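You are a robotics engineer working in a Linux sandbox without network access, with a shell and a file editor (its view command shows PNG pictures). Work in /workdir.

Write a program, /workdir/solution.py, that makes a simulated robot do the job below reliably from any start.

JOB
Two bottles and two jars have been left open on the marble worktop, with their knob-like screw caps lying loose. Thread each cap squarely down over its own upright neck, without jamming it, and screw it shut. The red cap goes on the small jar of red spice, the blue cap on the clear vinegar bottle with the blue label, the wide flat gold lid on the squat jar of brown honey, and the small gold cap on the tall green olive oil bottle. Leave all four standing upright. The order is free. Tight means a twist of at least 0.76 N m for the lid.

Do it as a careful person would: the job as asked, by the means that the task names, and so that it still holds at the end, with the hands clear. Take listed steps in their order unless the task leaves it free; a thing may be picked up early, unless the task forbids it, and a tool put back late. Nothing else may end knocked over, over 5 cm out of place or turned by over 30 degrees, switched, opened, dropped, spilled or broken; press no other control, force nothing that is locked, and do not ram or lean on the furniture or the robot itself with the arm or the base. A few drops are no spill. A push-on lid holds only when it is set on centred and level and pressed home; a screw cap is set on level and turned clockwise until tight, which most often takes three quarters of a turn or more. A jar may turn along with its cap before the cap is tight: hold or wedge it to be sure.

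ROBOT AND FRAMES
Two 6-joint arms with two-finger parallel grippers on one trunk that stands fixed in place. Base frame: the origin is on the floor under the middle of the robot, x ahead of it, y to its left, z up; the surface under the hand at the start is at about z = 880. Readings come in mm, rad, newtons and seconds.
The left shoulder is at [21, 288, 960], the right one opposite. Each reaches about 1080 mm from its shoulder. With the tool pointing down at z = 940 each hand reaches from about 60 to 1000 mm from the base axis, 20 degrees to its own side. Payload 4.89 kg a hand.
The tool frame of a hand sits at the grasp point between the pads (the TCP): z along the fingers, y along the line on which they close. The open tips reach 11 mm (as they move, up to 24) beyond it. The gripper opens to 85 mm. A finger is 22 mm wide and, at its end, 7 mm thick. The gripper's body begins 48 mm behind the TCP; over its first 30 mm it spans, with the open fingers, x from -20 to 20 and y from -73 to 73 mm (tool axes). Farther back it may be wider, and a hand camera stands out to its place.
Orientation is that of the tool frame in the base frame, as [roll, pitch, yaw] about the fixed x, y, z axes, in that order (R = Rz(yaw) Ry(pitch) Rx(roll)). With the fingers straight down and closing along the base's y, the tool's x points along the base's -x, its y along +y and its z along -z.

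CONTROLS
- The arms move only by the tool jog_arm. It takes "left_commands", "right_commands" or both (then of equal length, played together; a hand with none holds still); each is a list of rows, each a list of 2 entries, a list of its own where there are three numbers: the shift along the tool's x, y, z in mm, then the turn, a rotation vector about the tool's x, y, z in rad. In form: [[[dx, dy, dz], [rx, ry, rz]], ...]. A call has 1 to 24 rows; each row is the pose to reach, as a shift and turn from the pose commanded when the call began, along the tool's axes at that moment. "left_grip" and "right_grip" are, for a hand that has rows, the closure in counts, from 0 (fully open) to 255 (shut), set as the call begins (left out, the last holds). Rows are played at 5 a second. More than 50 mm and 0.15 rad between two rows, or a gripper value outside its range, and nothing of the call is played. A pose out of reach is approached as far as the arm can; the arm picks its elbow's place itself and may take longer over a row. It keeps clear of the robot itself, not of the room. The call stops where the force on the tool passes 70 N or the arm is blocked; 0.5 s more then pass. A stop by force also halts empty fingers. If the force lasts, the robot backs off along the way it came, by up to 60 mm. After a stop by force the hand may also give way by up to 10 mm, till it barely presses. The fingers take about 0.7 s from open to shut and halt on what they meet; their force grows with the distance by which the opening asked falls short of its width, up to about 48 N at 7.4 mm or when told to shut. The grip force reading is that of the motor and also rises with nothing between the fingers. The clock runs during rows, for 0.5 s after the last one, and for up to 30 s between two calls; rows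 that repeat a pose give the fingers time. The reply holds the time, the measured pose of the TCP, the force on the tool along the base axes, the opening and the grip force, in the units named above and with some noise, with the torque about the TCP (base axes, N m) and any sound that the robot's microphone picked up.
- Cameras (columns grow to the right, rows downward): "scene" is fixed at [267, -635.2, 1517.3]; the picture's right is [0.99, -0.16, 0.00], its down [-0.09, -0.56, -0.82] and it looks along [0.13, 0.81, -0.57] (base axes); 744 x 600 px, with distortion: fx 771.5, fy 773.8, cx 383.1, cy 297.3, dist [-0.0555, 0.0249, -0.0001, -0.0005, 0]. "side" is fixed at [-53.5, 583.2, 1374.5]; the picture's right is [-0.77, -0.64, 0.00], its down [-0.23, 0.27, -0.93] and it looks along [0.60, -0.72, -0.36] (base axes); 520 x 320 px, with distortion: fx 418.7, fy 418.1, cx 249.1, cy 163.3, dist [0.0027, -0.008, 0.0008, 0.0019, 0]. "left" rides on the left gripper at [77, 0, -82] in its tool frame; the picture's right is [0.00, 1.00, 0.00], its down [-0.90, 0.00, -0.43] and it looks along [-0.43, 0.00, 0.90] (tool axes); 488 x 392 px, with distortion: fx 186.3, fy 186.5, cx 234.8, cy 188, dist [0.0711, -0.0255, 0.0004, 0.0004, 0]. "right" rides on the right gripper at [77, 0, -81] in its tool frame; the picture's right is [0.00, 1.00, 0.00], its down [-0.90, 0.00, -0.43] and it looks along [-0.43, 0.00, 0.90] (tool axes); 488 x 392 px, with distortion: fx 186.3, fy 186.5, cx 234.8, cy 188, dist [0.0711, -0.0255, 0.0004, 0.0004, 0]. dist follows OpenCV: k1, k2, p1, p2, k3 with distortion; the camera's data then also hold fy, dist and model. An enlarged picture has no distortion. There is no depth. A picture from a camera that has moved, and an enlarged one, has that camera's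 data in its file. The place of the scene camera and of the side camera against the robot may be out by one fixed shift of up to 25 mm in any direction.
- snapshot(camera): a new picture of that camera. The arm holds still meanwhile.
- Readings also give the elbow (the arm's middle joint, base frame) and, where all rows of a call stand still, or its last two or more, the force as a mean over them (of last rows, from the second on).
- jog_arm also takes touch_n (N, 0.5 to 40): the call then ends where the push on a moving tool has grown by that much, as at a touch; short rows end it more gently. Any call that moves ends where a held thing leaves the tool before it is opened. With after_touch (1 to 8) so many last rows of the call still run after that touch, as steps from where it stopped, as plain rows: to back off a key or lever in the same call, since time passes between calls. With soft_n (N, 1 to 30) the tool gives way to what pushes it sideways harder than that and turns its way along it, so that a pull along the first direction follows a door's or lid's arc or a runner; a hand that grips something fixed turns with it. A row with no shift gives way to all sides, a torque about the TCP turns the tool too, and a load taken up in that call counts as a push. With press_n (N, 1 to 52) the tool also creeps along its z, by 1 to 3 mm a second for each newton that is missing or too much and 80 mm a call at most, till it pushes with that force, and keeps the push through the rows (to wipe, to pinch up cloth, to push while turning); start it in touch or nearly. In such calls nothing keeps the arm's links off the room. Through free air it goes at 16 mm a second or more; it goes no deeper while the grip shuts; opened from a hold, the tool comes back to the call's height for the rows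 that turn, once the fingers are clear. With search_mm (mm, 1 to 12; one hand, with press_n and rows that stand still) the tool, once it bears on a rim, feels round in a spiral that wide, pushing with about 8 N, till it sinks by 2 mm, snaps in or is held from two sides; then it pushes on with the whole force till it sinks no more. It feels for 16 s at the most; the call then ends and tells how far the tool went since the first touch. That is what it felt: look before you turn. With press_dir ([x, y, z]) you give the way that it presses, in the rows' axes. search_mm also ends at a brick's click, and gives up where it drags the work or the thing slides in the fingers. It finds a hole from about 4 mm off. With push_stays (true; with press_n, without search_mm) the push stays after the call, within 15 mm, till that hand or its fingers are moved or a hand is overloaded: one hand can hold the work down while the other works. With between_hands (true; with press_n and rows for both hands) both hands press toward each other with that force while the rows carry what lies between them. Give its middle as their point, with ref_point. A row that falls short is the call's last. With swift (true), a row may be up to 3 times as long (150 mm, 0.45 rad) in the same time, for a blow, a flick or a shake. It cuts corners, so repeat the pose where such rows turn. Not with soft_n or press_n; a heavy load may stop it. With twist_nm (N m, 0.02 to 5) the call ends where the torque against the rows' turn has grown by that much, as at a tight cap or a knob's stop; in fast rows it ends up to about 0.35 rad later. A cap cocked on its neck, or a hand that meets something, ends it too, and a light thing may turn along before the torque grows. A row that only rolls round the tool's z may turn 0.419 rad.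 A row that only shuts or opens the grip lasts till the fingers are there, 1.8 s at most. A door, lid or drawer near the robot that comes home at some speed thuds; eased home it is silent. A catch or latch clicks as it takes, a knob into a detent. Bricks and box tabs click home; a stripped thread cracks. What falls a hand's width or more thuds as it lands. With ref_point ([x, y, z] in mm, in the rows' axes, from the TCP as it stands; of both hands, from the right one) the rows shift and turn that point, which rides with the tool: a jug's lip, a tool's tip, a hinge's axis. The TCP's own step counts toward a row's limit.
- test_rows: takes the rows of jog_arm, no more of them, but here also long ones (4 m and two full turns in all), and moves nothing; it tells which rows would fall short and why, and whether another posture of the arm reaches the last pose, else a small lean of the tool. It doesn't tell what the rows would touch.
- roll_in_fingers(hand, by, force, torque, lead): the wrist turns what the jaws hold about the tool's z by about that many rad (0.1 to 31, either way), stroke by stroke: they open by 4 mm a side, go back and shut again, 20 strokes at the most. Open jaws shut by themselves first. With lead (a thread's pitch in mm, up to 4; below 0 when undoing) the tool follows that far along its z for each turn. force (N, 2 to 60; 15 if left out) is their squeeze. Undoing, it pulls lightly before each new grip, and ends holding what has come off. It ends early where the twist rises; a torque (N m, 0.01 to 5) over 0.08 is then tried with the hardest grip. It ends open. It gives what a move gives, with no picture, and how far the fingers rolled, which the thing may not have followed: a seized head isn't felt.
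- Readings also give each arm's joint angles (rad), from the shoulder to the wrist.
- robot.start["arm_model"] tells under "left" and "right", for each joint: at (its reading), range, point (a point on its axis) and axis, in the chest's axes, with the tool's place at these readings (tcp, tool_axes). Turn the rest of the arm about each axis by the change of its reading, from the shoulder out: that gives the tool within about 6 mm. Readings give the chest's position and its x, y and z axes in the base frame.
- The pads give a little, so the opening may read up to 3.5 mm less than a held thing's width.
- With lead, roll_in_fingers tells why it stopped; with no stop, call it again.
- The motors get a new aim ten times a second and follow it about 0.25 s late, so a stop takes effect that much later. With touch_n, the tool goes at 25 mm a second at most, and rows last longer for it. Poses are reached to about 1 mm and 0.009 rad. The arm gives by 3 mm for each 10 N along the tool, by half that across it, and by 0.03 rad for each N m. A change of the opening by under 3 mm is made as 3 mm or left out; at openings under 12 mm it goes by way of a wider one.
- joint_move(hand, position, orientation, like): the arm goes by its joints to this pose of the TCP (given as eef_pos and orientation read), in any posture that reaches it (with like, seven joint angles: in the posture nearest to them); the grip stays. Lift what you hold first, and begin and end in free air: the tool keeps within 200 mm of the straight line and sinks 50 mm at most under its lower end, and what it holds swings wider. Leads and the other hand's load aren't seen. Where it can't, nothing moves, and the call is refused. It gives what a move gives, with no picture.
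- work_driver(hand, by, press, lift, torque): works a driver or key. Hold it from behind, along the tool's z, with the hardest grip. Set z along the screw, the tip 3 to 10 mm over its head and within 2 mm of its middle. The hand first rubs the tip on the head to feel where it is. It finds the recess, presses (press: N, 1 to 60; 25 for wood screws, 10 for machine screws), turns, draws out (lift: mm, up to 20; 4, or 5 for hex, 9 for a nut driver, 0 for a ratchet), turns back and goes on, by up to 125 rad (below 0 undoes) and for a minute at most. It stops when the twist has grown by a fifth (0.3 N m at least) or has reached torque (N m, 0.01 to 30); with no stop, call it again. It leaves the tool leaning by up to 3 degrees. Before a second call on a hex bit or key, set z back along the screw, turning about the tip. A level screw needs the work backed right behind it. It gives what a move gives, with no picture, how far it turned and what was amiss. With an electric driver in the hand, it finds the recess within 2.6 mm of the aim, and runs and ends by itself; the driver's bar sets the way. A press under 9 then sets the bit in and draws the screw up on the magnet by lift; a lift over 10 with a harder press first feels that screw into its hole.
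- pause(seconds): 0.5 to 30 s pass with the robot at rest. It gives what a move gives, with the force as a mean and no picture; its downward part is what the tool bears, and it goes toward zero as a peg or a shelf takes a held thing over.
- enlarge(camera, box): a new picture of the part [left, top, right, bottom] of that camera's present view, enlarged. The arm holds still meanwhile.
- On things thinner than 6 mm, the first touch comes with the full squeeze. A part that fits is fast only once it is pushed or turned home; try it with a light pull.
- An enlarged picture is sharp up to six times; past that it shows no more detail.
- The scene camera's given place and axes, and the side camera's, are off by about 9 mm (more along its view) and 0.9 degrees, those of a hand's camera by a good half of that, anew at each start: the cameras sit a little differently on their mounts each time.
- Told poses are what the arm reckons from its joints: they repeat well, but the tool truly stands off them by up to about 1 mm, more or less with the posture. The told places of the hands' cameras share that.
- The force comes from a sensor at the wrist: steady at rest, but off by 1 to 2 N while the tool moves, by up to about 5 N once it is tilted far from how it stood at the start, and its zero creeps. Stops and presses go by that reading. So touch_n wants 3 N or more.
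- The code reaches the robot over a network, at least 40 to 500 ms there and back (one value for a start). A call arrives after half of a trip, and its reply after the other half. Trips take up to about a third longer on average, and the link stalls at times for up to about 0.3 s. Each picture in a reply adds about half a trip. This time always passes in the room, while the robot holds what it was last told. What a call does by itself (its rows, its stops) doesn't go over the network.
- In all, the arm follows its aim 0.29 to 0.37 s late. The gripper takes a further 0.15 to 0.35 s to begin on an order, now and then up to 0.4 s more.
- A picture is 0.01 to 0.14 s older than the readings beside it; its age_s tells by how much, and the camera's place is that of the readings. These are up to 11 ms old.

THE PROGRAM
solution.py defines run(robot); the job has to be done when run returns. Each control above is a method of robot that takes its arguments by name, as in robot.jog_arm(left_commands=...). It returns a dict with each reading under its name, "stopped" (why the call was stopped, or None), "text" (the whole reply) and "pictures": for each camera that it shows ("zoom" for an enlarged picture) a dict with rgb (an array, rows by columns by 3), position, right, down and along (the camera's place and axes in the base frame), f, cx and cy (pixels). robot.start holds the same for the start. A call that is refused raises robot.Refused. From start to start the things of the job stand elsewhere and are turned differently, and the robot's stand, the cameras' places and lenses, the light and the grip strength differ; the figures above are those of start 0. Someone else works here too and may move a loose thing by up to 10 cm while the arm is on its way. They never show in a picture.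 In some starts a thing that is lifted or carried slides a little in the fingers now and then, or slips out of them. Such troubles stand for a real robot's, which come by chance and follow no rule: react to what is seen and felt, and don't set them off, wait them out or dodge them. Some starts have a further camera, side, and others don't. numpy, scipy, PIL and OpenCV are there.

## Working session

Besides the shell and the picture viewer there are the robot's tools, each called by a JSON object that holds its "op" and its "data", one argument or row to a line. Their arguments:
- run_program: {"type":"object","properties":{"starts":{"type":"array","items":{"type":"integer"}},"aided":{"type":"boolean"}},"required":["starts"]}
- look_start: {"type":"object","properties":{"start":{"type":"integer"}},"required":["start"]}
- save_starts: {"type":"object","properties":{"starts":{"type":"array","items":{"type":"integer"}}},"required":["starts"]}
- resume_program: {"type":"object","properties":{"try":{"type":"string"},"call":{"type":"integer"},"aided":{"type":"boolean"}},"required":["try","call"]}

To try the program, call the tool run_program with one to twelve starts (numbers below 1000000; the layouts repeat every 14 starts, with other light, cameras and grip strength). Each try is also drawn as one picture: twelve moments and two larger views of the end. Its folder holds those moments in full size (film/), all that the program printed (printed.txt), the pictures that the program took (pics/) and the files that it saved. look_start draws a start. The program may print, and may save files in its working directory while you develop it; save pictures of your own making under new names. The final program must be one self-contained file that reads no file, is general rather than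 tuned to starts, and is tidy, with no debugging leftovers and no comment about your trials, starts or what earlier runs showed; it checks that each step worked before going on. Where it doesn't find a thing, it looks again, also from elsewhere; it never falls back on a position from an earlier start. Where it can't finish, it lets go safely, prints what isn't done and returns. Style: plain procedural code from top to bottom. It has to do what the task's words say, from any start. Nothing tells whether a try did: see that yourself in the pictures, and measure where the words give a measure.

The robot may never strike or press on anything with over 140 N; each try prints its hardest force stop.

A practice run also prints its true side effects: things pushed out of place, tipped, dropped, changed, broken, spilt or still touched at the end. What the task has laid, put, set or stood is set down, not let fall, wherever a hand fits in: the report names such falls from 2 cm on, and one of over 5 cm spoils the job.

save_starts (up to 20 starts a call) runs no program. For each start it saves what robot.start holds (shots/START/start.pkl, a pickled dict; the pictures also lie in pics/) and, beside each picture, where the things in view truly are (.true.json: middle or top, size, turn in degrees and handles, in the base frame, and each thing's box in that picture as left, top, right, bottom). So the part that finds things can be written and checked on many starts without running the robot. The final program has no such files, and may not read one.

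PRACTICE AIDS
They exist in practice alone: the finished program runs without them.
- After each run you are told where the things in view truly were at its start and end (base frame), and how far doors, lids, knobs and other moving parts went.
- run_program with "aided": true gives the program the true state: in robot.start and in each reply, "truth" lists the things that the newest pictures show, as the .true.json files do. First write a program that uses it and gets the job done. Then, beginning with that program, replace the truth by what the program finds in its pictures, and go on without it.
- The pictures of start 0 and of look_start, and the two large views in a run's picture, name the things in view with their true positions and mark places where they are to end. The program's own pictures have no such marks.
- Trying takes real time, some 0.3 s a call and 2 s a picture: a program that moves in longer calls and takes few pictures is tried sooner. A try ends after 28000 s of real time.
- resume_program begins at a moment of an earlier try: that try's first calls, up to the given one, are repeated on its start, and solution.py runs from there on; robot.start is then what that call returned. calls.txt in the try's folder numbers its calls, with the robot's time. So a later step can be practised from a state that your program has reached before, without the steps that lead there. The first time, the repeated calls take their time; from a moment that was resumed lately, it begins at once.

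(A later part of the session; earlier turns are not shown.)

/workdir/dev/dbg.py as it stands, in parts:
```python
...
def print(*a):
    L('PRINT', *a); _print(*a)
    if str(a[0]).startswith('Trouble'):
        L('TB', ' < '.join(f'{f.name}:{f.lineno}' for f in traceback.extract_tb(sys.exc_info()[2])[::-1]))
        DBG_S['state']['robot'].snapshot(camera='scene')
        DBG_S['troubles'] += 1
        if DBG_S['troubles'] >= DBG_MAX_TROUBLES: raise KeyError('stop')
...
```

```bash
cd /workdir/runs; grep -l crack 0*/log.txt; for d in 031_start33 031_start12 031_start13; do echo == $d; awk '/^PLAN oil/{f=1} /^PLAN honey/{f=0} f' $d/log.txt | grep -E "screw_down|TOP" | tail -14 | cut -c1-250; done
```

```text
== 031_start33
C 334 636.1 screw_down/regrip   L[489.6, 222.0, 1179.6] y-1.96 F[0.3, -0.2, -0.1] T0.03 g45.2/0 (r F4 g62)  
C 335 637.3 screw_down/regrip   L[489.6, 222.0, 1179.6] y-1.81 F[0.2, -0.3, -0.4] T0.01 g45.2/0 (r F4 g62)  
C 336 638.5 screw_down/regrip/settle/glide   L[489.4, 223.1, 1180.4] y-1.81 F[0.4, -0.2, -0.4] T0.02 g45.2/0 (r F4 g62)  
C 337 640.8 screw_down/regrip/shut_on/grip {'left_grip': 255}  L[489.4, 223.1, 1180.6] y-1.81 F[1.1, -0.4, 0.1] T-0.01 g32.4/48 (r F5 g62)  
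C 338 642.4 screw_down/press {'press_n': 6}  L[489.7, 223.1, 1180.6] y-1.81 F[0.9, -0.2, 6.7] T-0.03 g32.4/48 (r F4 g62) gold:(490,224,1163,-65,1) 
C 339 645.6 screw_down/twist {'twist_nm': 0.15, 'press_n': 6}  L[490.1, 223.6, 1179.3] y2.89 F[0.6, 0.1, 0.2] T-0.24 g32.4/48 (r F7 g62) gold:(491,224,1162,-155,0) ['stopped in row 14 (left hand): the torque grew by the amount asked; the commanded po
C 340 647.0 screw_down/regrip/grip {'left_grip': 120}  L[489.9, 223.6, 1179.3] y2.91 F[0.9, -0.5, -0.6] T0.0 g45.2/0 (r F5 g62) olive oil:(492,224,1024,94,0) 
C 341 650.6 screw_down/regrip   L[489.6, 222.9, 1180.7] y-1.80 F[0.3, -0.3, -0.5] T0.01 g45.2/0 (r F5 g62)  
C 342 652.7 screw_down/regrip/shut_on/grip {'left_grip': 255}  L[489.8, 222.8, 1181.2] y-1.80 F[2.2, -0.9, 0.9] T0.01 g32.4/48 (r F7 g62) olive oil:(491,224,1024,94,0) gold:(490,224,1162,-155,0) 
C 343 656.5 screw_down/tighten/twist {'twist_nm': np.float64(0.82)}  L[490.0, 222.6, 1181.1] y-1.94 F[2.7, -0.5, -0.1] T0.31 g32.4/48 (r F8 g62) olive oil:(491,224,1024,93,0) gold:(491,224,1162,-163,0) 
C 344 660.3 screw_down/tighten/twist {'twist_nm': np.float64(0.52)}  L[490.2, 222.8, 1180.7] y-2.08 F[1.7, -0.8, -0.4] T0.52 g32.4/48 (r F7 g62) olive oil:(492,224,1024,93,0) gold:(491,224,1162,-170,0) 
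C 345 664.1 screw_down/tighten/twist {'twist_nm': np.float64(0.31)}  L[489.7, 223.3, 1180.5] y-2.23 F[2.1, -0.4, -0.4] T0.62 g32.0/48 (r F8 g62) olive oil:(491,224,1024,93,0) gold:(490,224,1162,-177,0) 
C 346 669.1 screw_down/tighten/twist {'twist_nm': np.float64(0.21)}  L[490.0, 223.3, 1180.5] y-2.38 F[1.7, -0.8, -0.3] T0.67 g32.4/48 (r F7 g62) olive oil:(492,224,1024,93,0) gold:(491,224,1162,-177,0) 
TOP 2.5
== 031_start12
C 323 685.4 screw_down/regrip/settle/glide   L[431.7, 267.9, 1179.2] y-1.72 F[-0.1, 0.5, 0.0] T-0.01 g44.7/0 (r F2 g62)  
C 324 686.7 screw_down/regrip/settle/glide   L[431.7, 267.9, 1179.1] y-1.72 F[0.0, 0.4, 0.1] T-0.01 g44.7/0 (r F2 g62)  
C 325 688.0 screw_down/regrip/settle/glide   L[432.8, 267.3, 1179.9] y-1.72 F[-0.1, 0.2, -0.2] T0.02 g44.7/0 (r F2 g62)  
C 326 690.3 screw_down/regrip/shut_on/grip {'left_grip': 255}  L[432.7, 267.3, 1180.0] y-1.72 F[-0.8, 0.2, -0.2] T0.01 g32.4/43 (r F2 g62)  
C 327 692.0 screw_down/press {'press_n': 6}  L[432.6, 267.3, 1179.9] y-1.72 F[-0.4, -0.1, 6.8] T0.01 g32.4/43 (r F3 g62)  
C 328 695.5 screw_down/twist {'twist_nm': 0.15, 'press_n': 6}  L[432.6, 268.4, 1178.9] y2.93 F[-0.2, -0.1, 0.0] T-0.25 g32.4/43 (r F2 g62) olive oil:(433,269,1024,168,0) gold:(433,269,1162,-146,0) ['stopped in row 14 (left hand): the torque grew by t
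C 329 697.1 screw_down/regrip/grip {'left_grip': 120}  L[432.5, 268.5, 1178.9] y2.94 F[0.4, -0.1, 0.1] T0.0 g45.3/0 (r F2 g62) olive oil:(433,268,1024,167,0) gold:(433,269,1162,-147,0) 
C 330 701.0 screw_down/regrip   L[432.0, 268.0, 1179.2] y-1.71 F[0.1, -0.2, 0.0] T0.01 g45.3/0 (r F2 g62)  
C 331 702.6 screw_down/regrip/shut_on/grip {'left_grip': 255}  L[432.4, 267.9, 1179.5] y-1.71 F[1.2, -0.3, 0.0] T0.08 g32.1/43 (r F2 g62) olive oil:(433,269,1024,167,0) 
C 332 706.6 screw_down/tighten/twist {'twist_nm': np.float64(0.82)}  L[432.8, 268.0, 1179.1] y-1.85 F[0.3, -0.1, -0.4] T0.4 g32.1/43 (r F2 g62) gold:(434,269,1162,-154,0) 
C 333 710.6 screw_down/tighten/twist {'twist_nm': np.float64(0.5)}  L[432.8, 268.3, 1179.0] y-2.00 F[-0.4, -0.3, 0.1] T0.5 g32.1/43 (r F2 g62) gold:(434,269,1162,-162,0) 
C 334 715.4 screw_down/tighten/twist {'twist_nm': np.float64(0.4)}  L[432.5, 268.2, 1178.8] y-2.14 F[1.4, -0.8, -0.2] T0.74 g32.4/42 (r F3 g62) olive oil:(433,269,1024,166,0) gold:(433,269,1162,-167,0) 
C 335 719.5 screw_down/tighten/twist {'twist_nm': np.float64(0.16)}  L[432.6, 267.7, 1178.8] y-2.29 F[1.4, 0.4, 0.1] T0.55 g32.4/43 (r F3 g62) olive oil:(433,268,1024,166,0) gold:(433,268,1162,-167,0) 
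TOP 2.9
== 031_start13
C 328 706.5 screw_down/regrip/settle/glide   L[443.7, 109.9, 1179.5] y-2.08 F[0.5, -0.3, 0.3] T0.02 g45.1/0 (r F4 g62)  
C 329 708.8 screw_down/regrip/shut_on/grip {'left_grip': 255}  L[443.6, 109.9, 1179.7] y-2.08 F[0.8, -0.3, 0.8] T-0.03 g32.4/40 (r F4 g62) gold:(444,111,1163,-77,0) 
C 330 710.6 screw_down/press {'press_n': 6}  L[443.8, 109.9, 1179.6] y-2.08 F[0.6, -0.1, 4.8] T-0.03 g32.4/41 (r F4 g62)  
C 331 714.0 screw_down/twist {'twist_nm': 0.15, 'press_n': 6}  L[443.6, 109.9, 1178.8] y2.61 F[-0.3, 0.1, 1.5] T-0.22 g32.4/40 (r F4 g62) olive oil:(444,111,1024,-80,1) gold:(444,109,1162,-168,1) ['stopped in row 14 (left hand): the torque grew by th
C 332 715.7 screw_down/regrip/grip {'left_grip': 120}  L[443.5, 109.9, 1178.7] y2.62 F[-0.3, 0.0, 0.3] T0.02 g45.1/0 (r F2 g62) olive oil:(444,111,1024,-81,0) gold:(444,110,1162,-168,0) 
C 333 719.5 screw_down/regrip   L[443.2, 110.6, 1180.1] y-2.06 F[-0.2, -0.7, 0.3] T0.0 g45.1/0 (r F2 g62)  
C 334 720.9 screw_down/regrip/settle/glide   L[443.4, 109.4, 1180.2] y-2.08 F[0.0, -0.4, 0.4] T0.01 g45.1/0 (r F2 g62)  
C 335 722.4 screw_down/regrip/settle/glide   L[443.1, 110.3, 1180.1] y-2.08 F[-0.1, 0.0, 0.4] T0.0 g45.1/0 (r F2 g62)  
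C 336 724.6 screw_down/regrip/shut_on/grip {'left_grip': 255}  L[443.5, 110.1, 1180.6] y-2.07 F[0.8, -0.4, 3.4] T0.04 g31.9/41 (r F1 g62)  
C 337 728.7 screw_down/tighten/twist {'twist_nm': np.float64(0.82)}  L[443.6, 109.9, 1180.4] y-2.21 F[0.4, -0.5, 3.9] T0.36 g31.9/41 (r F1 g62) gold:(444,110,1162,-175,0) 
C 338 732.8 screw_down/tighten/twist {'twist_nm': np.float64(0.5)}  L[444.0, 109.7, 1180.5] y-2.36 F[0.7, -0.9, 4.1] T0.54 g31.9/41 (r F1 g62) olive oil:(444,111,1024,-82,0) gold:(444,110,1162,177,0) 
C 339 737.2 screw_down/tighten/twist {'twist_nm': np.float64(0.32)}  L[443.6, 109.5, 1180.4] y-2.50 F[0.9, -0.8, 0.6] T0.79 g32.4/41 (r F1 g62) gold:(444,110,1162,170,0) 
C 340 741.2 screw_down/tighten/twist {'twist_nm': np.float64(0.07)}  L[444.3, 109.9, 1180.2] y-2.65 F[0.3, -1.1, 0.5] T0.61 g32.4/41 (r F1 g62) gold:(444,110,1162,171,0) 
TOP 3.0
```

```bash
cd /workdir/runs; grep -h "Trouble" 01[0-9]*/printed.txt 02[0-7]*/printed.txt 2>/dev/null | sort | uniq -c | sort -rn | head -30; cd ../dev; rm -rf src_032; cp -r src src_032; cat src/[a-h]_*.py > ../solution.py; python3 -m py_compile ../solution.py; wc ../solution.py; grep -nE "print|open\(|pickle|truth|DBG" ../solution.py; grep -n "#" ../solution.py
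```

```text
     19 Trouble: there is no room for the fingers at the small gold cap
     14 Trouble: there is no free spot for the blue cap
     12 Trouble: there is no clear way for the left hand
     12 Trouble: it found no way there; nothing moved
     11     print('Trouble:', trouble)
      6 Trouble: the blue cap has slipped out of the fingers
      4 Trouble: the fingers missed the blue cap
      4 Trouble: the blue cap does not sit squarely
      4 Trouble: an arm fell short of its pose
      3 Trouble: the small gold cap has slipped out of the fingers
      3 Trouble: the red cap has slipped out of the fingers
      3 Trouble: the fingers missed the small gold cap
      3 Trouble: the fingers missed the red cap
      3 Trouble: the fingers missed the gold lid
      2 Trouble: there is no free spot for the red cap
      2 Trouble: the small gold cap does not sit squarely
      2 Trouble: the red cap does not sit squarely
      2 Trouble: the gold lid does not sit squarely
      2 Trouble: no sight of the blue cap
      1 Trouble: the small gold cap did not get tight
      1 Trouble: the right hand was stopped on its way
      1 Trouble: the left arm was stopped on its way
      1 Trouble: the gold lid has slipped out of the fingers
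 1403  8859 69293 ../solution.py
1400:            print('Trouble:', trouble)
1403:        print(f"The {vessel['cap']} is {'tight' if done else 'NOT known to be tight'} on the {name}.")
15:# outline: (radius, height) of stacked cylinders; rings: radii of the round edges seen from above;
16:# patches: (height, radius, share) of discs in which at least that share shows the thing's colour.
28:# depth: how far a cap's lower edge ends under the rim; twist: what it is tightened to (N m);
29:# firm: the least twist that will do where the pads slip on a narrow cap before that;
30:# likeness: the least that counts as a sight of a cap which may show only faintly.
51:# The left arm; the right one is its mirror image.
66:# ---------------------------------------------------------------- the robot's shape
200:# ---------------------------------------------------------------- moving
429:# ---------------------------------------------------------------- seeing
687:# ---------------------------------------------------------------- planning
906:# ---------------------------------------------------------------- looking round
946:            # The cap may have come off this neck, or fallen onto it.
1015:# ---------------------------------------------------------------- picking up and setting down
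1110:# ---------------------------------------------------------------- setting a cap on
1179:# ---------------------------------------------------------------- holding a vessel
1232:# ---------------------------------------------------------------- screwing a cap on
1347:# ---------------------------------------------------------------- the job
```

{"op": "run_program", "data": {
  "starts": [36,37,38,39,40,41]
}}

```text
start 36: the program ran to its end; ended at 897 s after 481 calls; force stops 0; side effects: none; picture: runs/032_start36/film.png
truly, at the start (base frame, mm): spice jar middle [417.0, -205.0, 930.0], turned -116.0 degrees; honey jar middle [437.0, -57.0, 928.0], turned 104.0 degrees; bottle of white vinegar middle [416.0, -394.0, 996.0], turned 152.0 degrees; olive oil bottle middle [481.0, 121.0, 1024.0], turned 143.0 degrees; lid middle [320.0, -200.0, 889.0], turned 90.0 degrees; lid middle [330.0, 50.0, 887.0], turned 90.0 degrees; lid middle [330.0, 170.0, 890.0], turned 90.0 degrees; lid middle [320.0, -60.0, 889.0], turned 90.0 degrees
truly, at the end (base frame, mm): spice jar middle [418.0, -207.0, 930.0], turned -120.0 degrees; honey jar middle [436.0, -57.0, 928.0], turned 102.0 degrees; bottle of white vinegar middle [416.0, -395.0, 996.0], turned 152.0 degrees; olive oil bottle middle [479.0, 122.0, 1024.0], turned 142.0 degrees; lid middle [416.0, -395.0, 1107.0], turned 145.0 degrees; salt mill top middle [560.0, -610.0, 1009.0], turned to 0.0 degrees (shut 0.0, open 360.0); pepper mill top middle [550.0, -690.0, 1009.0], turned to 0.0 degrees (shut 0.0, open 360.0); salt mill middle [560.0, -610.0, 934.0], turned 90.0 degrees
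truly, parts that move: dial turns from 0 (shut) to 355 (open) degrees: 0 at the start, 0 to 0 on the way, 0 at the end; garlic press lever turns from 0 (shut) to 140 (open) degrees: -0 at the start, -0 to -0 on the way, -0 at the end; salt mill top turns from 0 (shut) to 360 (open) degrees: 0 at the start, 0 to 0 on the way, 0 at the end; pepper mill top turns from 0 (shut) to 360 (open) degrees: 0 at the start, 0 to 0 on the way, 0 at the end
The blue cap is tight on the vinegar bottle.
The red cap is tight on the spice jar.
The small gold cap is tight on the oil bottle.
The gold lid is tight on the honey jar.

start 37: the program ran to its end; ended at 1017 s after 483 calls; force stops 0; side effects: none; picture: runs/032_start37/film.png
truly, at the start (base frame, mm): spice jar middle [437.0, -4.0, 930.0], turned -49.0 degrees; honey jar middle [504.0, 150.0, 928.0], turned 84.0 degrees; bottle of white vinegar middle [471.0, -332.0, 996.0], turned -178.0 degrees; olive oil bottle middle [470.0, 273.0, 1024.0], turned 108.0 degrees; lid middle [380.0, 220.0, 890.0], turned 90.0 degrees; lid middle [380.0, 100.0, 887.0], turned 90.0 degrees; lid middle [370.0, -150.0, 889.0], turned 90.0 degrees; glass scraps bowl middle [660.0, 205.0, 913.0], turned 90.0 degrees; lid middle [370.0, -10.0, 889.0], turned 90.0 degrees
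truly, at the end (base frame, mm): spice jar middle [436.0, -4.0, 930.0], turned -67.0 degrees; honey jar middle [501.0, 150.0, 928.0], turned 73.0 degrees; bottle of white vinegar middle [470.0, -332.0, 996.0], turned 174.0 degrees; olive oil bottle middle [471.0, 271.0, 1024.0], turned 107.0 degrees; lid middle [470.0, -332.0, 1107.0], turned 135.0 degrees; lid middle [471.0, 271.0, 1161.0], turned -172.0 degrees; salt mill top middle [610.0, -560.0, 1009.0], turned to 0.0 degrees (shut 0.0, open 360.0); pepper mill top middle [600.0, -640.0, 1009.0], turned to 0.0 degrees (shut 0.0, open 360.0)
truly, parts that move: dial turns from 0 (shut) to 355 (open) degrees: 0 at the start, 0 to 0 on the way, 0 at the end; salt mill top turns from 0 (shut) to 360 (open) degrees: 0 at the start, 0 to 0 on the way, 0 at the end; pepper mill top turns from 0 (shut) to 360 (open) degrees: 0 at the start, 0 to 0 on the way, 0 at the end
The blue cap is tight on the vinegar bottle.
The red cap is tight on the spice jar.
The small gold cap is tight on the oil bottle.
The gold lid is tight on the honey jar.

start 38: the program ran to its end; ended at 948 s after 510 calls; force stops 0; side effects: none; picture: runs/032_start38/film.png
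truly, at the start (base frame, mm): spice jar middle [375.0, -76.0, 930.0], turned 164.0 degrees; honey jar middle [469.0, 72.0, 928.0], turned 107.0 degrees; bottle of white vinegar middle [404.0, -204.0, 996.0], turned 110.0 degrees; olive oil bottle middle [457.0, 187.0, 1024.0], turned -175.0 degrees; lid middle [330.0, 100.0, 887.0], turned 90.0 degrees; lid middle [330.0, 220.0, 890.0], turned 90.0 degrees; lid middle [320.0, -10.0, 889.0], turned 90.0 degrees; lid middle [320.0, -150.0, 889.0], turned 90.0 degrees; glass scraps bowl middle [610.0, 205.0, 913.0], turned 90.0 degrees
truly, at the end (base frame, mm): spice jar middle [375.0, -77.0, 930.0], turned 154.0 degrees; honey jar middle [468.0, 72.0, 928.0], turned 105.0 degrees; bottle of white vinegar middle [403.0, -203.0, 996.0], turned 104.0 degrees; olive oil bottle middle [442.0, 228.0, 1024.0], turned -177.0 degrees; lid middle [442.0, 228.0, 1161.0], turned -174.0 degrees; salt mill top middle [560.0, -560.0, 1009.0], turned to 0.0 degrees (shut 0.0, open 360.0); pepper mill top middle [550.0, -640.0, 1009.0], turned to 0.0 degrees (shut 0.0, open 360.0); lid middle [403.0, -203.0, 1107.0], turned 154.0 degrees; salt mill middle [560.0, -560.0, 934.0], turned 90.0 degrees; pepper mill middle [550.0, -640.0, 934.0], turned 90.0 degrees
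truly, parts that move: dial turns from 0 (shut) to 355 (open) degrees: 0 at the start, 0 to 0 on the way, 0 at the end; garlic press lever turns from 0 (shut) to 140 (open) degrees: -0 at the start, -0 to -0 on the way, -0 at the end; salt mill top turns from 0 (shut) to 360 (open) degrees: 0 at the start, 0 to 0 on the way, 0 at the end; pepper mill top turns from 0 (shut) to 360 (open) degrees: 0 at the start, 0 to 0 on the way, 0 at the end
The blue cap is tight on the vinegar bottle.
The red cap is tight on the spice jar.
The small gold cap is tight on the oil bottle.
The gold lid is tight on the honey jar.

start 39: the program ran to its end; ended at 1007 s after 487 calls; force stops 0; side effects: none; picture: runs/032_start39/film.png
truly, at the start (base frame, mm): spice jar middle [316.0, -121.0, 930.0], turned -16.0 degrees; honey jar middle [442.0, 59.0, 928.0], turned -61.0 degrees; bottle of white vinegar middle [326.0, -394.0, 996.0], turned 157.0 degrees; olive oil bottle middle [422.0, 203.0, 1024.0], turned 161.0 degrees; lid middle [320.0, -200.0, 889.0], turned 90.0 degrees; lid middle [330.0, 170.0, 890.0], turned 90.0 degrees; egg middle [580.0, -291.0, 904.0], turned 77.0 degrees; lid middle [330.0, 50.0, 887.0], turned 90.0 degrees; egg middle [579.0, -346.0, 904.0], turned 77.0 degrees; lid middle [320.0, -60.0, 889.0], turned 90.0 degrees
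truly, at the end (base frame, mm): spice jar middle [316.0, -123.0, 930.0], turned -18.0 degrees; honey jar middle [441.0, 58.0, 928.0], turned -58.0 degrees; bottle of white vinegar middle [326.0, -396.0, 996.0], turned 153.0 degrees; olive oil bottle middle [423.0, 203.0, 1024.0], turned 160.0 degrees; lid middle [326.0, -396.0, 1107.0], turned 123.0 degrees; salt mill top middle [560.0, -610.0, 1009.0], turned to 0.0 degrees (shut 0.0, open 360.0); lid middle [423.0, 203.0, 1161.0], turned -167.0 degrees; pepper mill top middle [550.0, -690.0, 1009.0], turned to 0.0 degrees (shut 0.0, open 360.0); salt mill middle [560.0, -610.0, 934.0], turned 90.0 degrees
truly, parts that move: dial turns from 0 (shut) to 355 (open) degrees: 0 at the start, 0 to 0 on the way, 0 at the end; garlic press lever turns from 0 (shut) to 140 (open) degrees: -0 at the start, -0 to -0 on the way, -0 at the end; salt mill top turns from 0 (shut) to 360 (open) degrees: 0 at the start, 0 to 0 on the way, 0 at the end; pepper mill top turns from 0 (shut) to 360 (open) degrees: 0 at the start, 0 to 0 on the way, 0 at the end
The blue cap is tight on the vinegar bottle.
The red cap is tight on the spice jar.
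The small gold cap is tight on the oil bottle.
The gold lid is tight on the honey jar.

start 40: the program ran to its end; ended at 944 s after 498 calls; force stops 0; side effects: none; picture: runs/032_start40/film.png
truly, at the start (base frame, mm): spice jar middle [397.0, -49.0, 930.0], turned -150.0 degrees; honey jar middle [479.0, 134.0, 928.0], turned -102.0 degrees; bottle of white vinegar middle [500.0, -59.0, 996.0], turned -126.0 degrees; olive oil bottle middle [434.0, 267.0, 1024.0], turned 168.0 degrees; lid middle [330.0, 220.0, 890.0], turned 90.0 degrees; lid middle [320.0, -10.0, 889.0], turned 90.0 degrees; lid middle [320.0, -150.0, 889.0], turned 90.0 degrees; lid middle [330.0, 100.0, 887.0], turned 90.0 degrees; glass scraps bowl middle [610.0, 205.0, 913.0], turned 90.0 degrees
truly, at the end (base frame, mm): spice jar middle [399.0, -46.0, 930.0], turned -154.0 degrees; honey jar middle [478.0, 134.0, 928.0], turned -107.0 degrees; bottle of white vinegar middle [497.0, -60.0, 996.0], turned -128.0 degrees; olive oil bottle middle [433.0, 270.0, 1024.0], turned 167.0 degrees; lid middle [433.0, 270.0, 1161.0], turned -163.0 degrees; salt mill top middle [560.0, -560.0, 1009.0], turned to 0.0 degrees (shut 0.0, open 360.0); pepper mill top middle [550.0, -640.0, 1009.0], turned to 0.0 degrees (shut 0.0, open 360.0); salt mill middle [560.0, -560.0, 934.0], turned 90.0 degrees; pepper mill middle [550.0, -640.0, 934.0], turned 90.0 degrees
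truly, parts that move: dial turns from 0 (shut) to 355 (open) degrees: 0 at the start, 0 to 0 on the way, 0 at the end; garlic press lever turns from 0 (shut) to 140 (open) degrees: -0 at the start, -0 to -0 on the way, -0 at the end; salt mill top turns from 0 (shut) to 360 (open) degrees: 0 at the start, 0 to 0 on the way, 0 at the end; pepper mill top turns from 0 (shut) to 360 (open) degrees: 0 at the start, 0 to 0 on the way, 0 at the end
The blue cap is tight on the vinegar bottle.
The red cap is tight on the spice jar.
The small gold cap is tight on the oil bottle.
The gold lid is tight on the honey jar.

start 41: the program ran to its end; ended at 1025 s after 541 calls; force stops 0; side effects: none; picture: runs/032_start41/film.png
truly, at the start (base frame, mm): spice jar middle [305.0, -86.0, 930.0], turned -77.0 degrees; honey jar middle [446.0, -30.0, 928.0], turned 62.0 degrees; bottle of white vinegar middle [422.0, -285.0, 996.0], turned -104.0 degrees; olive oil bottle middle [444.0, 114.0, 1024.0], turned -81.0 degrees; lid middle [330.0, 100.0, 887.0], turned 90.0 degrees; lid middle [330.0, 220.0, 890.0], turned 90.0 degrees; lid middle [320.0, -10.0, 889.0], turned 90.0 degrees; glass scraps bowl middle [610.0, 205.0, 913.0], turned 90.0 degrees
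truly, at the end (base frame, mm): spice jar middle [305.0, -87.0, 930.0], turned -86.0 degrees; honey jar middle [446.0, -28.0, 928.0], turned 61.0 degrees; bottle of white vinegar middle [423.0, -284.0, 996.0], turned -105.0 degrees; olive oil bottle middle [443.0, 115.0, 1024.0], turned -81.0 degrees; lid middle [423.0, -284.0, 1107.0], turned 161.0 degrees; salt mill top middle [560.0, -560.0, 1009.0], turned to 0.0 degrees (shut 0.0, open 360.0); pepper mill top middle [550.0, -640.0, 1009.0], turned to 0.0 degrees (shut 0.0, open 360.0); salt mill middle [560.0, -560.0, 934.0], turned 90.0 degrees; pepper mill middle [550.0, -640.0, 934.0], turned 90.0 degrees
truly, parts that move: dial turns from 0 (shut) to 355 (open) degrees: 0 at the start, 0 to 0 on the way, 0 at the end; garlic press lever turns from 0 (shut) to 140 (open) degrees: -0 at the start, -0 to -0 on the way, -0 at the end; salt mill top turns from 0 (shut) to 360 (open) degrees: 0 at the start, 0 to 0 on the way, 0 at the end; pepper mill top turns from 0 (shut) to 360 (open) degrees: 0 at the start, 0 to 0 on the way, 0 at the end
The blue cap is tight on the vinegar bottle.
The red cap is tight on the spice jar.
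The small gold cap is tight on the oil bottle.
The gold lid is tight on the honey jar.
```

```bash
cd /workdir; cat dev/src/[a-h]_*.py | cmp - solution.py && echo "solution.py = clean build"; ls runs | tail -8; ls runs/032_start36 runs/032_start36/film; for d in runs/032_*; do echo $d; cat $d/printed.txt | grep -v "is tight"; done; head -5 runs/032_start36/calls.txt | cut -c1-300
```

```text
solution.py = clean build
031_start33
031_start9
032_start36
032_start37
032_start38
032_start39
032_start40
032_start41
runs/032_start36:
calls.txt
film
film.png
pics
printed.txt
solution.py

runs/032_start36/film:
00_0s.png
01_45s.png
02_74s.png
03_114s.png
04_166s.png
05_230s.png
06_286s.png
07_400s.png
08_552s.png
09_721s.png
10_802s.png
11_897s.png
runs/032_start36
runs/032_start37
runs/032_start38
runs/032_start39
runs/032_start40
runs/032_start41
1 1.9 s jog_arm
2 2.0 s enlarge
3 2.2 s enlarge
4 4.7 s jog_arm
5 4.8 s enlarge
```

```bash
cd /workdir; cat > dev/ends.py <<'E'
import sys,glob
from PIL import Image, ImageDraw
ds=sys.argv[2:]
ims=[]
for d in ds:
    im=Image.open(sorted(glob.glob(d+'/film/*.png'))[-1]).convert('RGB')
    ImageDraw.Draw(im).text((5,5),d.split('/')[-1],fill=(255,255,0)); ims.append(im)
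print(ims[0].size)
w,h=ims[0].size; n=3
S=Image.new('RGB',(w*n,h*((len(ims)+n-1)//n)))
for i,im in enumerate(ims): S.paste(im,(w*(i%n),h*(i//n)))
S.save(sys.argv[1])
E
python3 dev/ends.py dev/m_ends1.png runs/032_*; ls runs/032_start41/pics | tail -12; ls runs/032_start41/pics | grep -c true
```

```text
(640, 400)
587_zoom.json
587_zoom.png
588_zoom.json
588_zoom.png
590_zoom.json
590_zoom.png
591_zoom.json
591_zoom.png
593_zoom.json
593_zoom.png
594_zoom.json
594_zoom.png
0
```

View /workdir/dev/m_ends1.png

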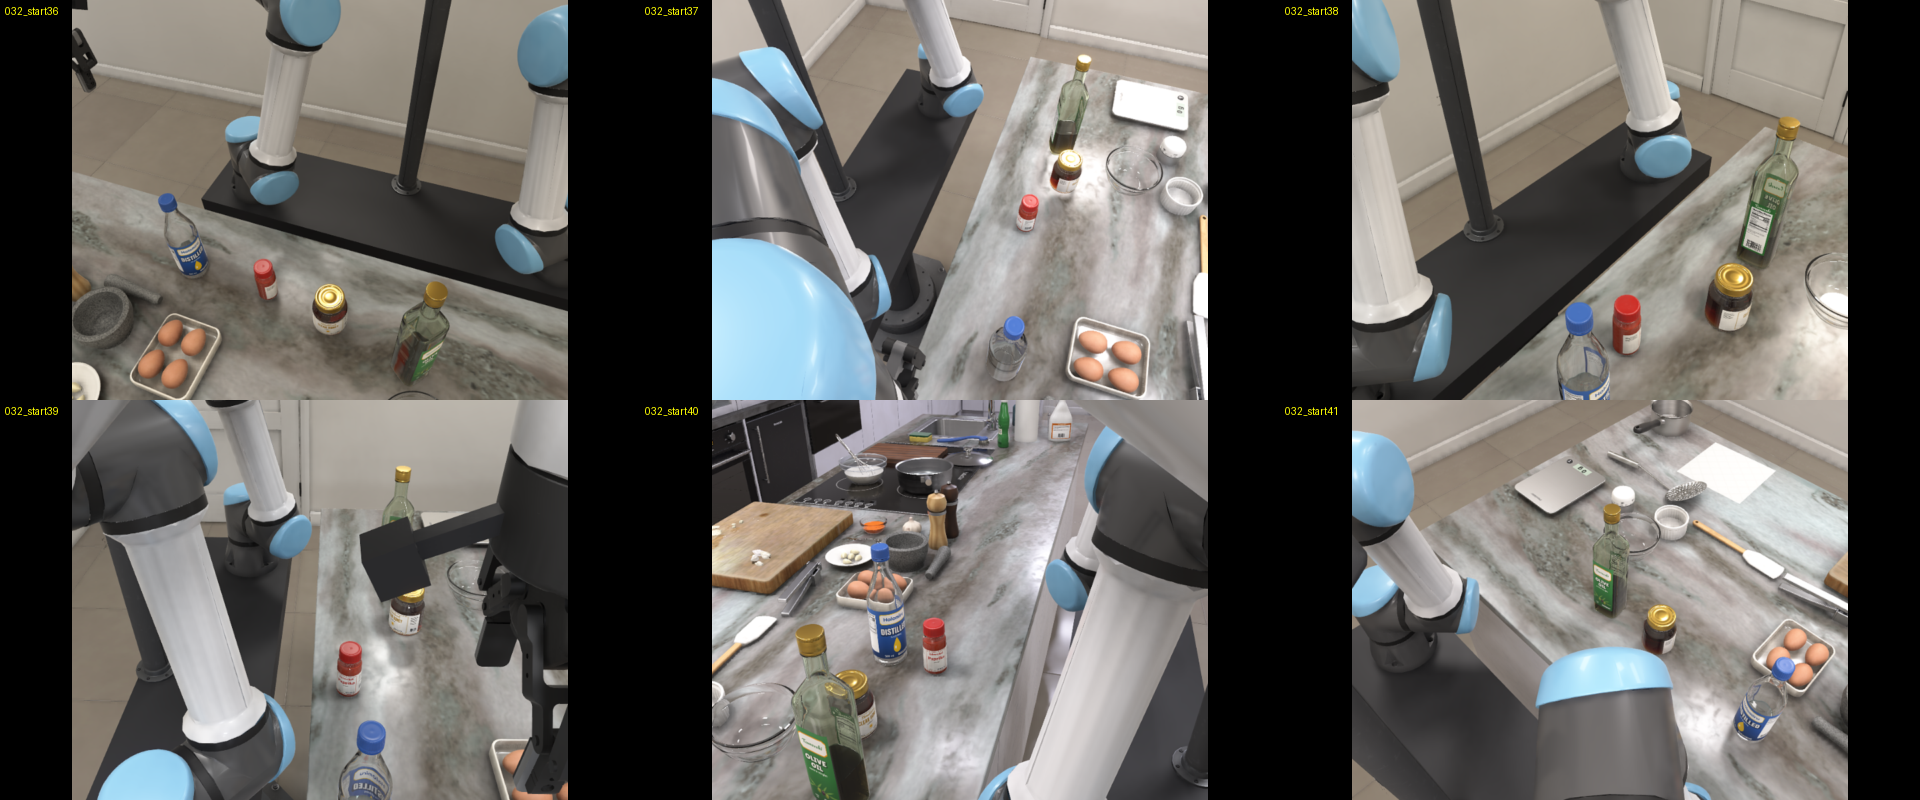

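```bash
cd /workdir; cat > dev/lastsurvey.py <<'E'
import sys,glob
from PIL import Image, ImageDraw
ds=sys.argv[2:]
rows=[]
for d in ds:
    fs=sorted(glob.glob(d+'/pics/*_zoom.png'),key=lambda f:int(f.split('/')[-1].split('_')[0]))[-6:]
    ims=[Image.open(fs[k]).convert('RGB') for k in (2,4,1,3)]
    ImageDraw.Draw(ims[0]).text((5,5),d.split('/')[-1],fill=(255,255,0)); rows.append(ims)
w,h=rows[0][0].size; print(w,h)
s=480/w; W,H=480,int(h*s*0.72)
S=Image.new('RGB',(W*4,H*len(rows)))
for j,r in enumerate(rows):
    for i,im in enumerate(r): S.paste(im.resize((W,int(h*s))).crop((0,0,W,H)),(W*i,H*j))
S.save(sys.argv[1])
E
python3 dev/lastsurvey.py dev/m_ends2.png runs/032_start39 runs/032_start41; awk '{print $4}' runs/032_start41/calls.txt | uniq -c | awk '{printf "%s%s ", $1, substr($2,1,2)}' | cut -c1-1500; echo; awk '{print $4}' runs/032_start40/calls.txt | uniq -c | awk '{printf "%s%s ", $1, substr($2,1,2)}' | cut -c1-1500
```

```text
488 392
1jo 2en 1jo 2en 1jo 2en 1jo 2en 1jo 2en 1jo 2en 1jo 2en 2jo 2en 1jo 2en 1jo 2en 3jo 1en 1jo 1en 1jo 1en 2jo 1en 1jo 1en 1jo 1en 1jo 1en 9jo 1en 14jo 2en 1jo 2en 1jo 2en 2jo 6jo 5jo 1en 9jo 1en 40jo 6jo 2jo 2en 1jo 2en 1jo 2en 2jo 1en 5jo 1en 16jo 2en 1jo 2en 1jo 2en 2jo 7jo 5jo 1en 10jo 1en 33jo 7jo 1jo 2en 1jo 2en 1jo 2en 2jo 1en 9jo 1en 44jo 2en 1jo 2en 1jo 2en 2jo 8jo 5jo 1en 8jo 1en 41jo 8jo 2jo 2en 1jo 2en 1jo 2en 3jo 1en 6jo 1en 15jo 2en 1jo 2en 1jo 2en 2jo 6jo 5jo 1en 10jo 1en 48jo 6jo 1jo 2en 1jo 2en 1jo 2en 2jo 

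1jo 2en 1jo 2en 1jo 2en 1jo 2en 1jo 2en 1jo 2en 1jo 2en 2jo 2en 1jo 2en 1jo 2en 2jo 1en 1jo 1en 1jo 1en 3jo 1en 1jo 1en 1jo 1en 1jo 1en 6jo 1en 19jo 2en 1jo 2en 1jo 2en 2jo 7jo 5jo 1en 10jo 1en 36jo 6jo 1jo 2en 1jo 2en 1jo 2en 2jo 1en 6jo 1en 14jo 2en 1jo 2en 1jo 2en 2jo 6jo 5jo 1en 9jo 1en 44jo 6jo 1jo 2en 1jo 2en 1jo 2en 2jo 1en 7jo 1en 17jo 2en 1jo 2en 1jo 2en 2jo 4jo 5jo 1en 6jo 1en 36jo 4jo 1jo 2en 1jo 2en 1jo 2en 2jo 1en 5jo 1en 13jo 2en 1jo 2en 1jo 2en 2jo 6jo 6jo 1en 11jo 1en 46jo 6jo 1jo 2en 1jo 2en 1jo 2en 2jo 
```

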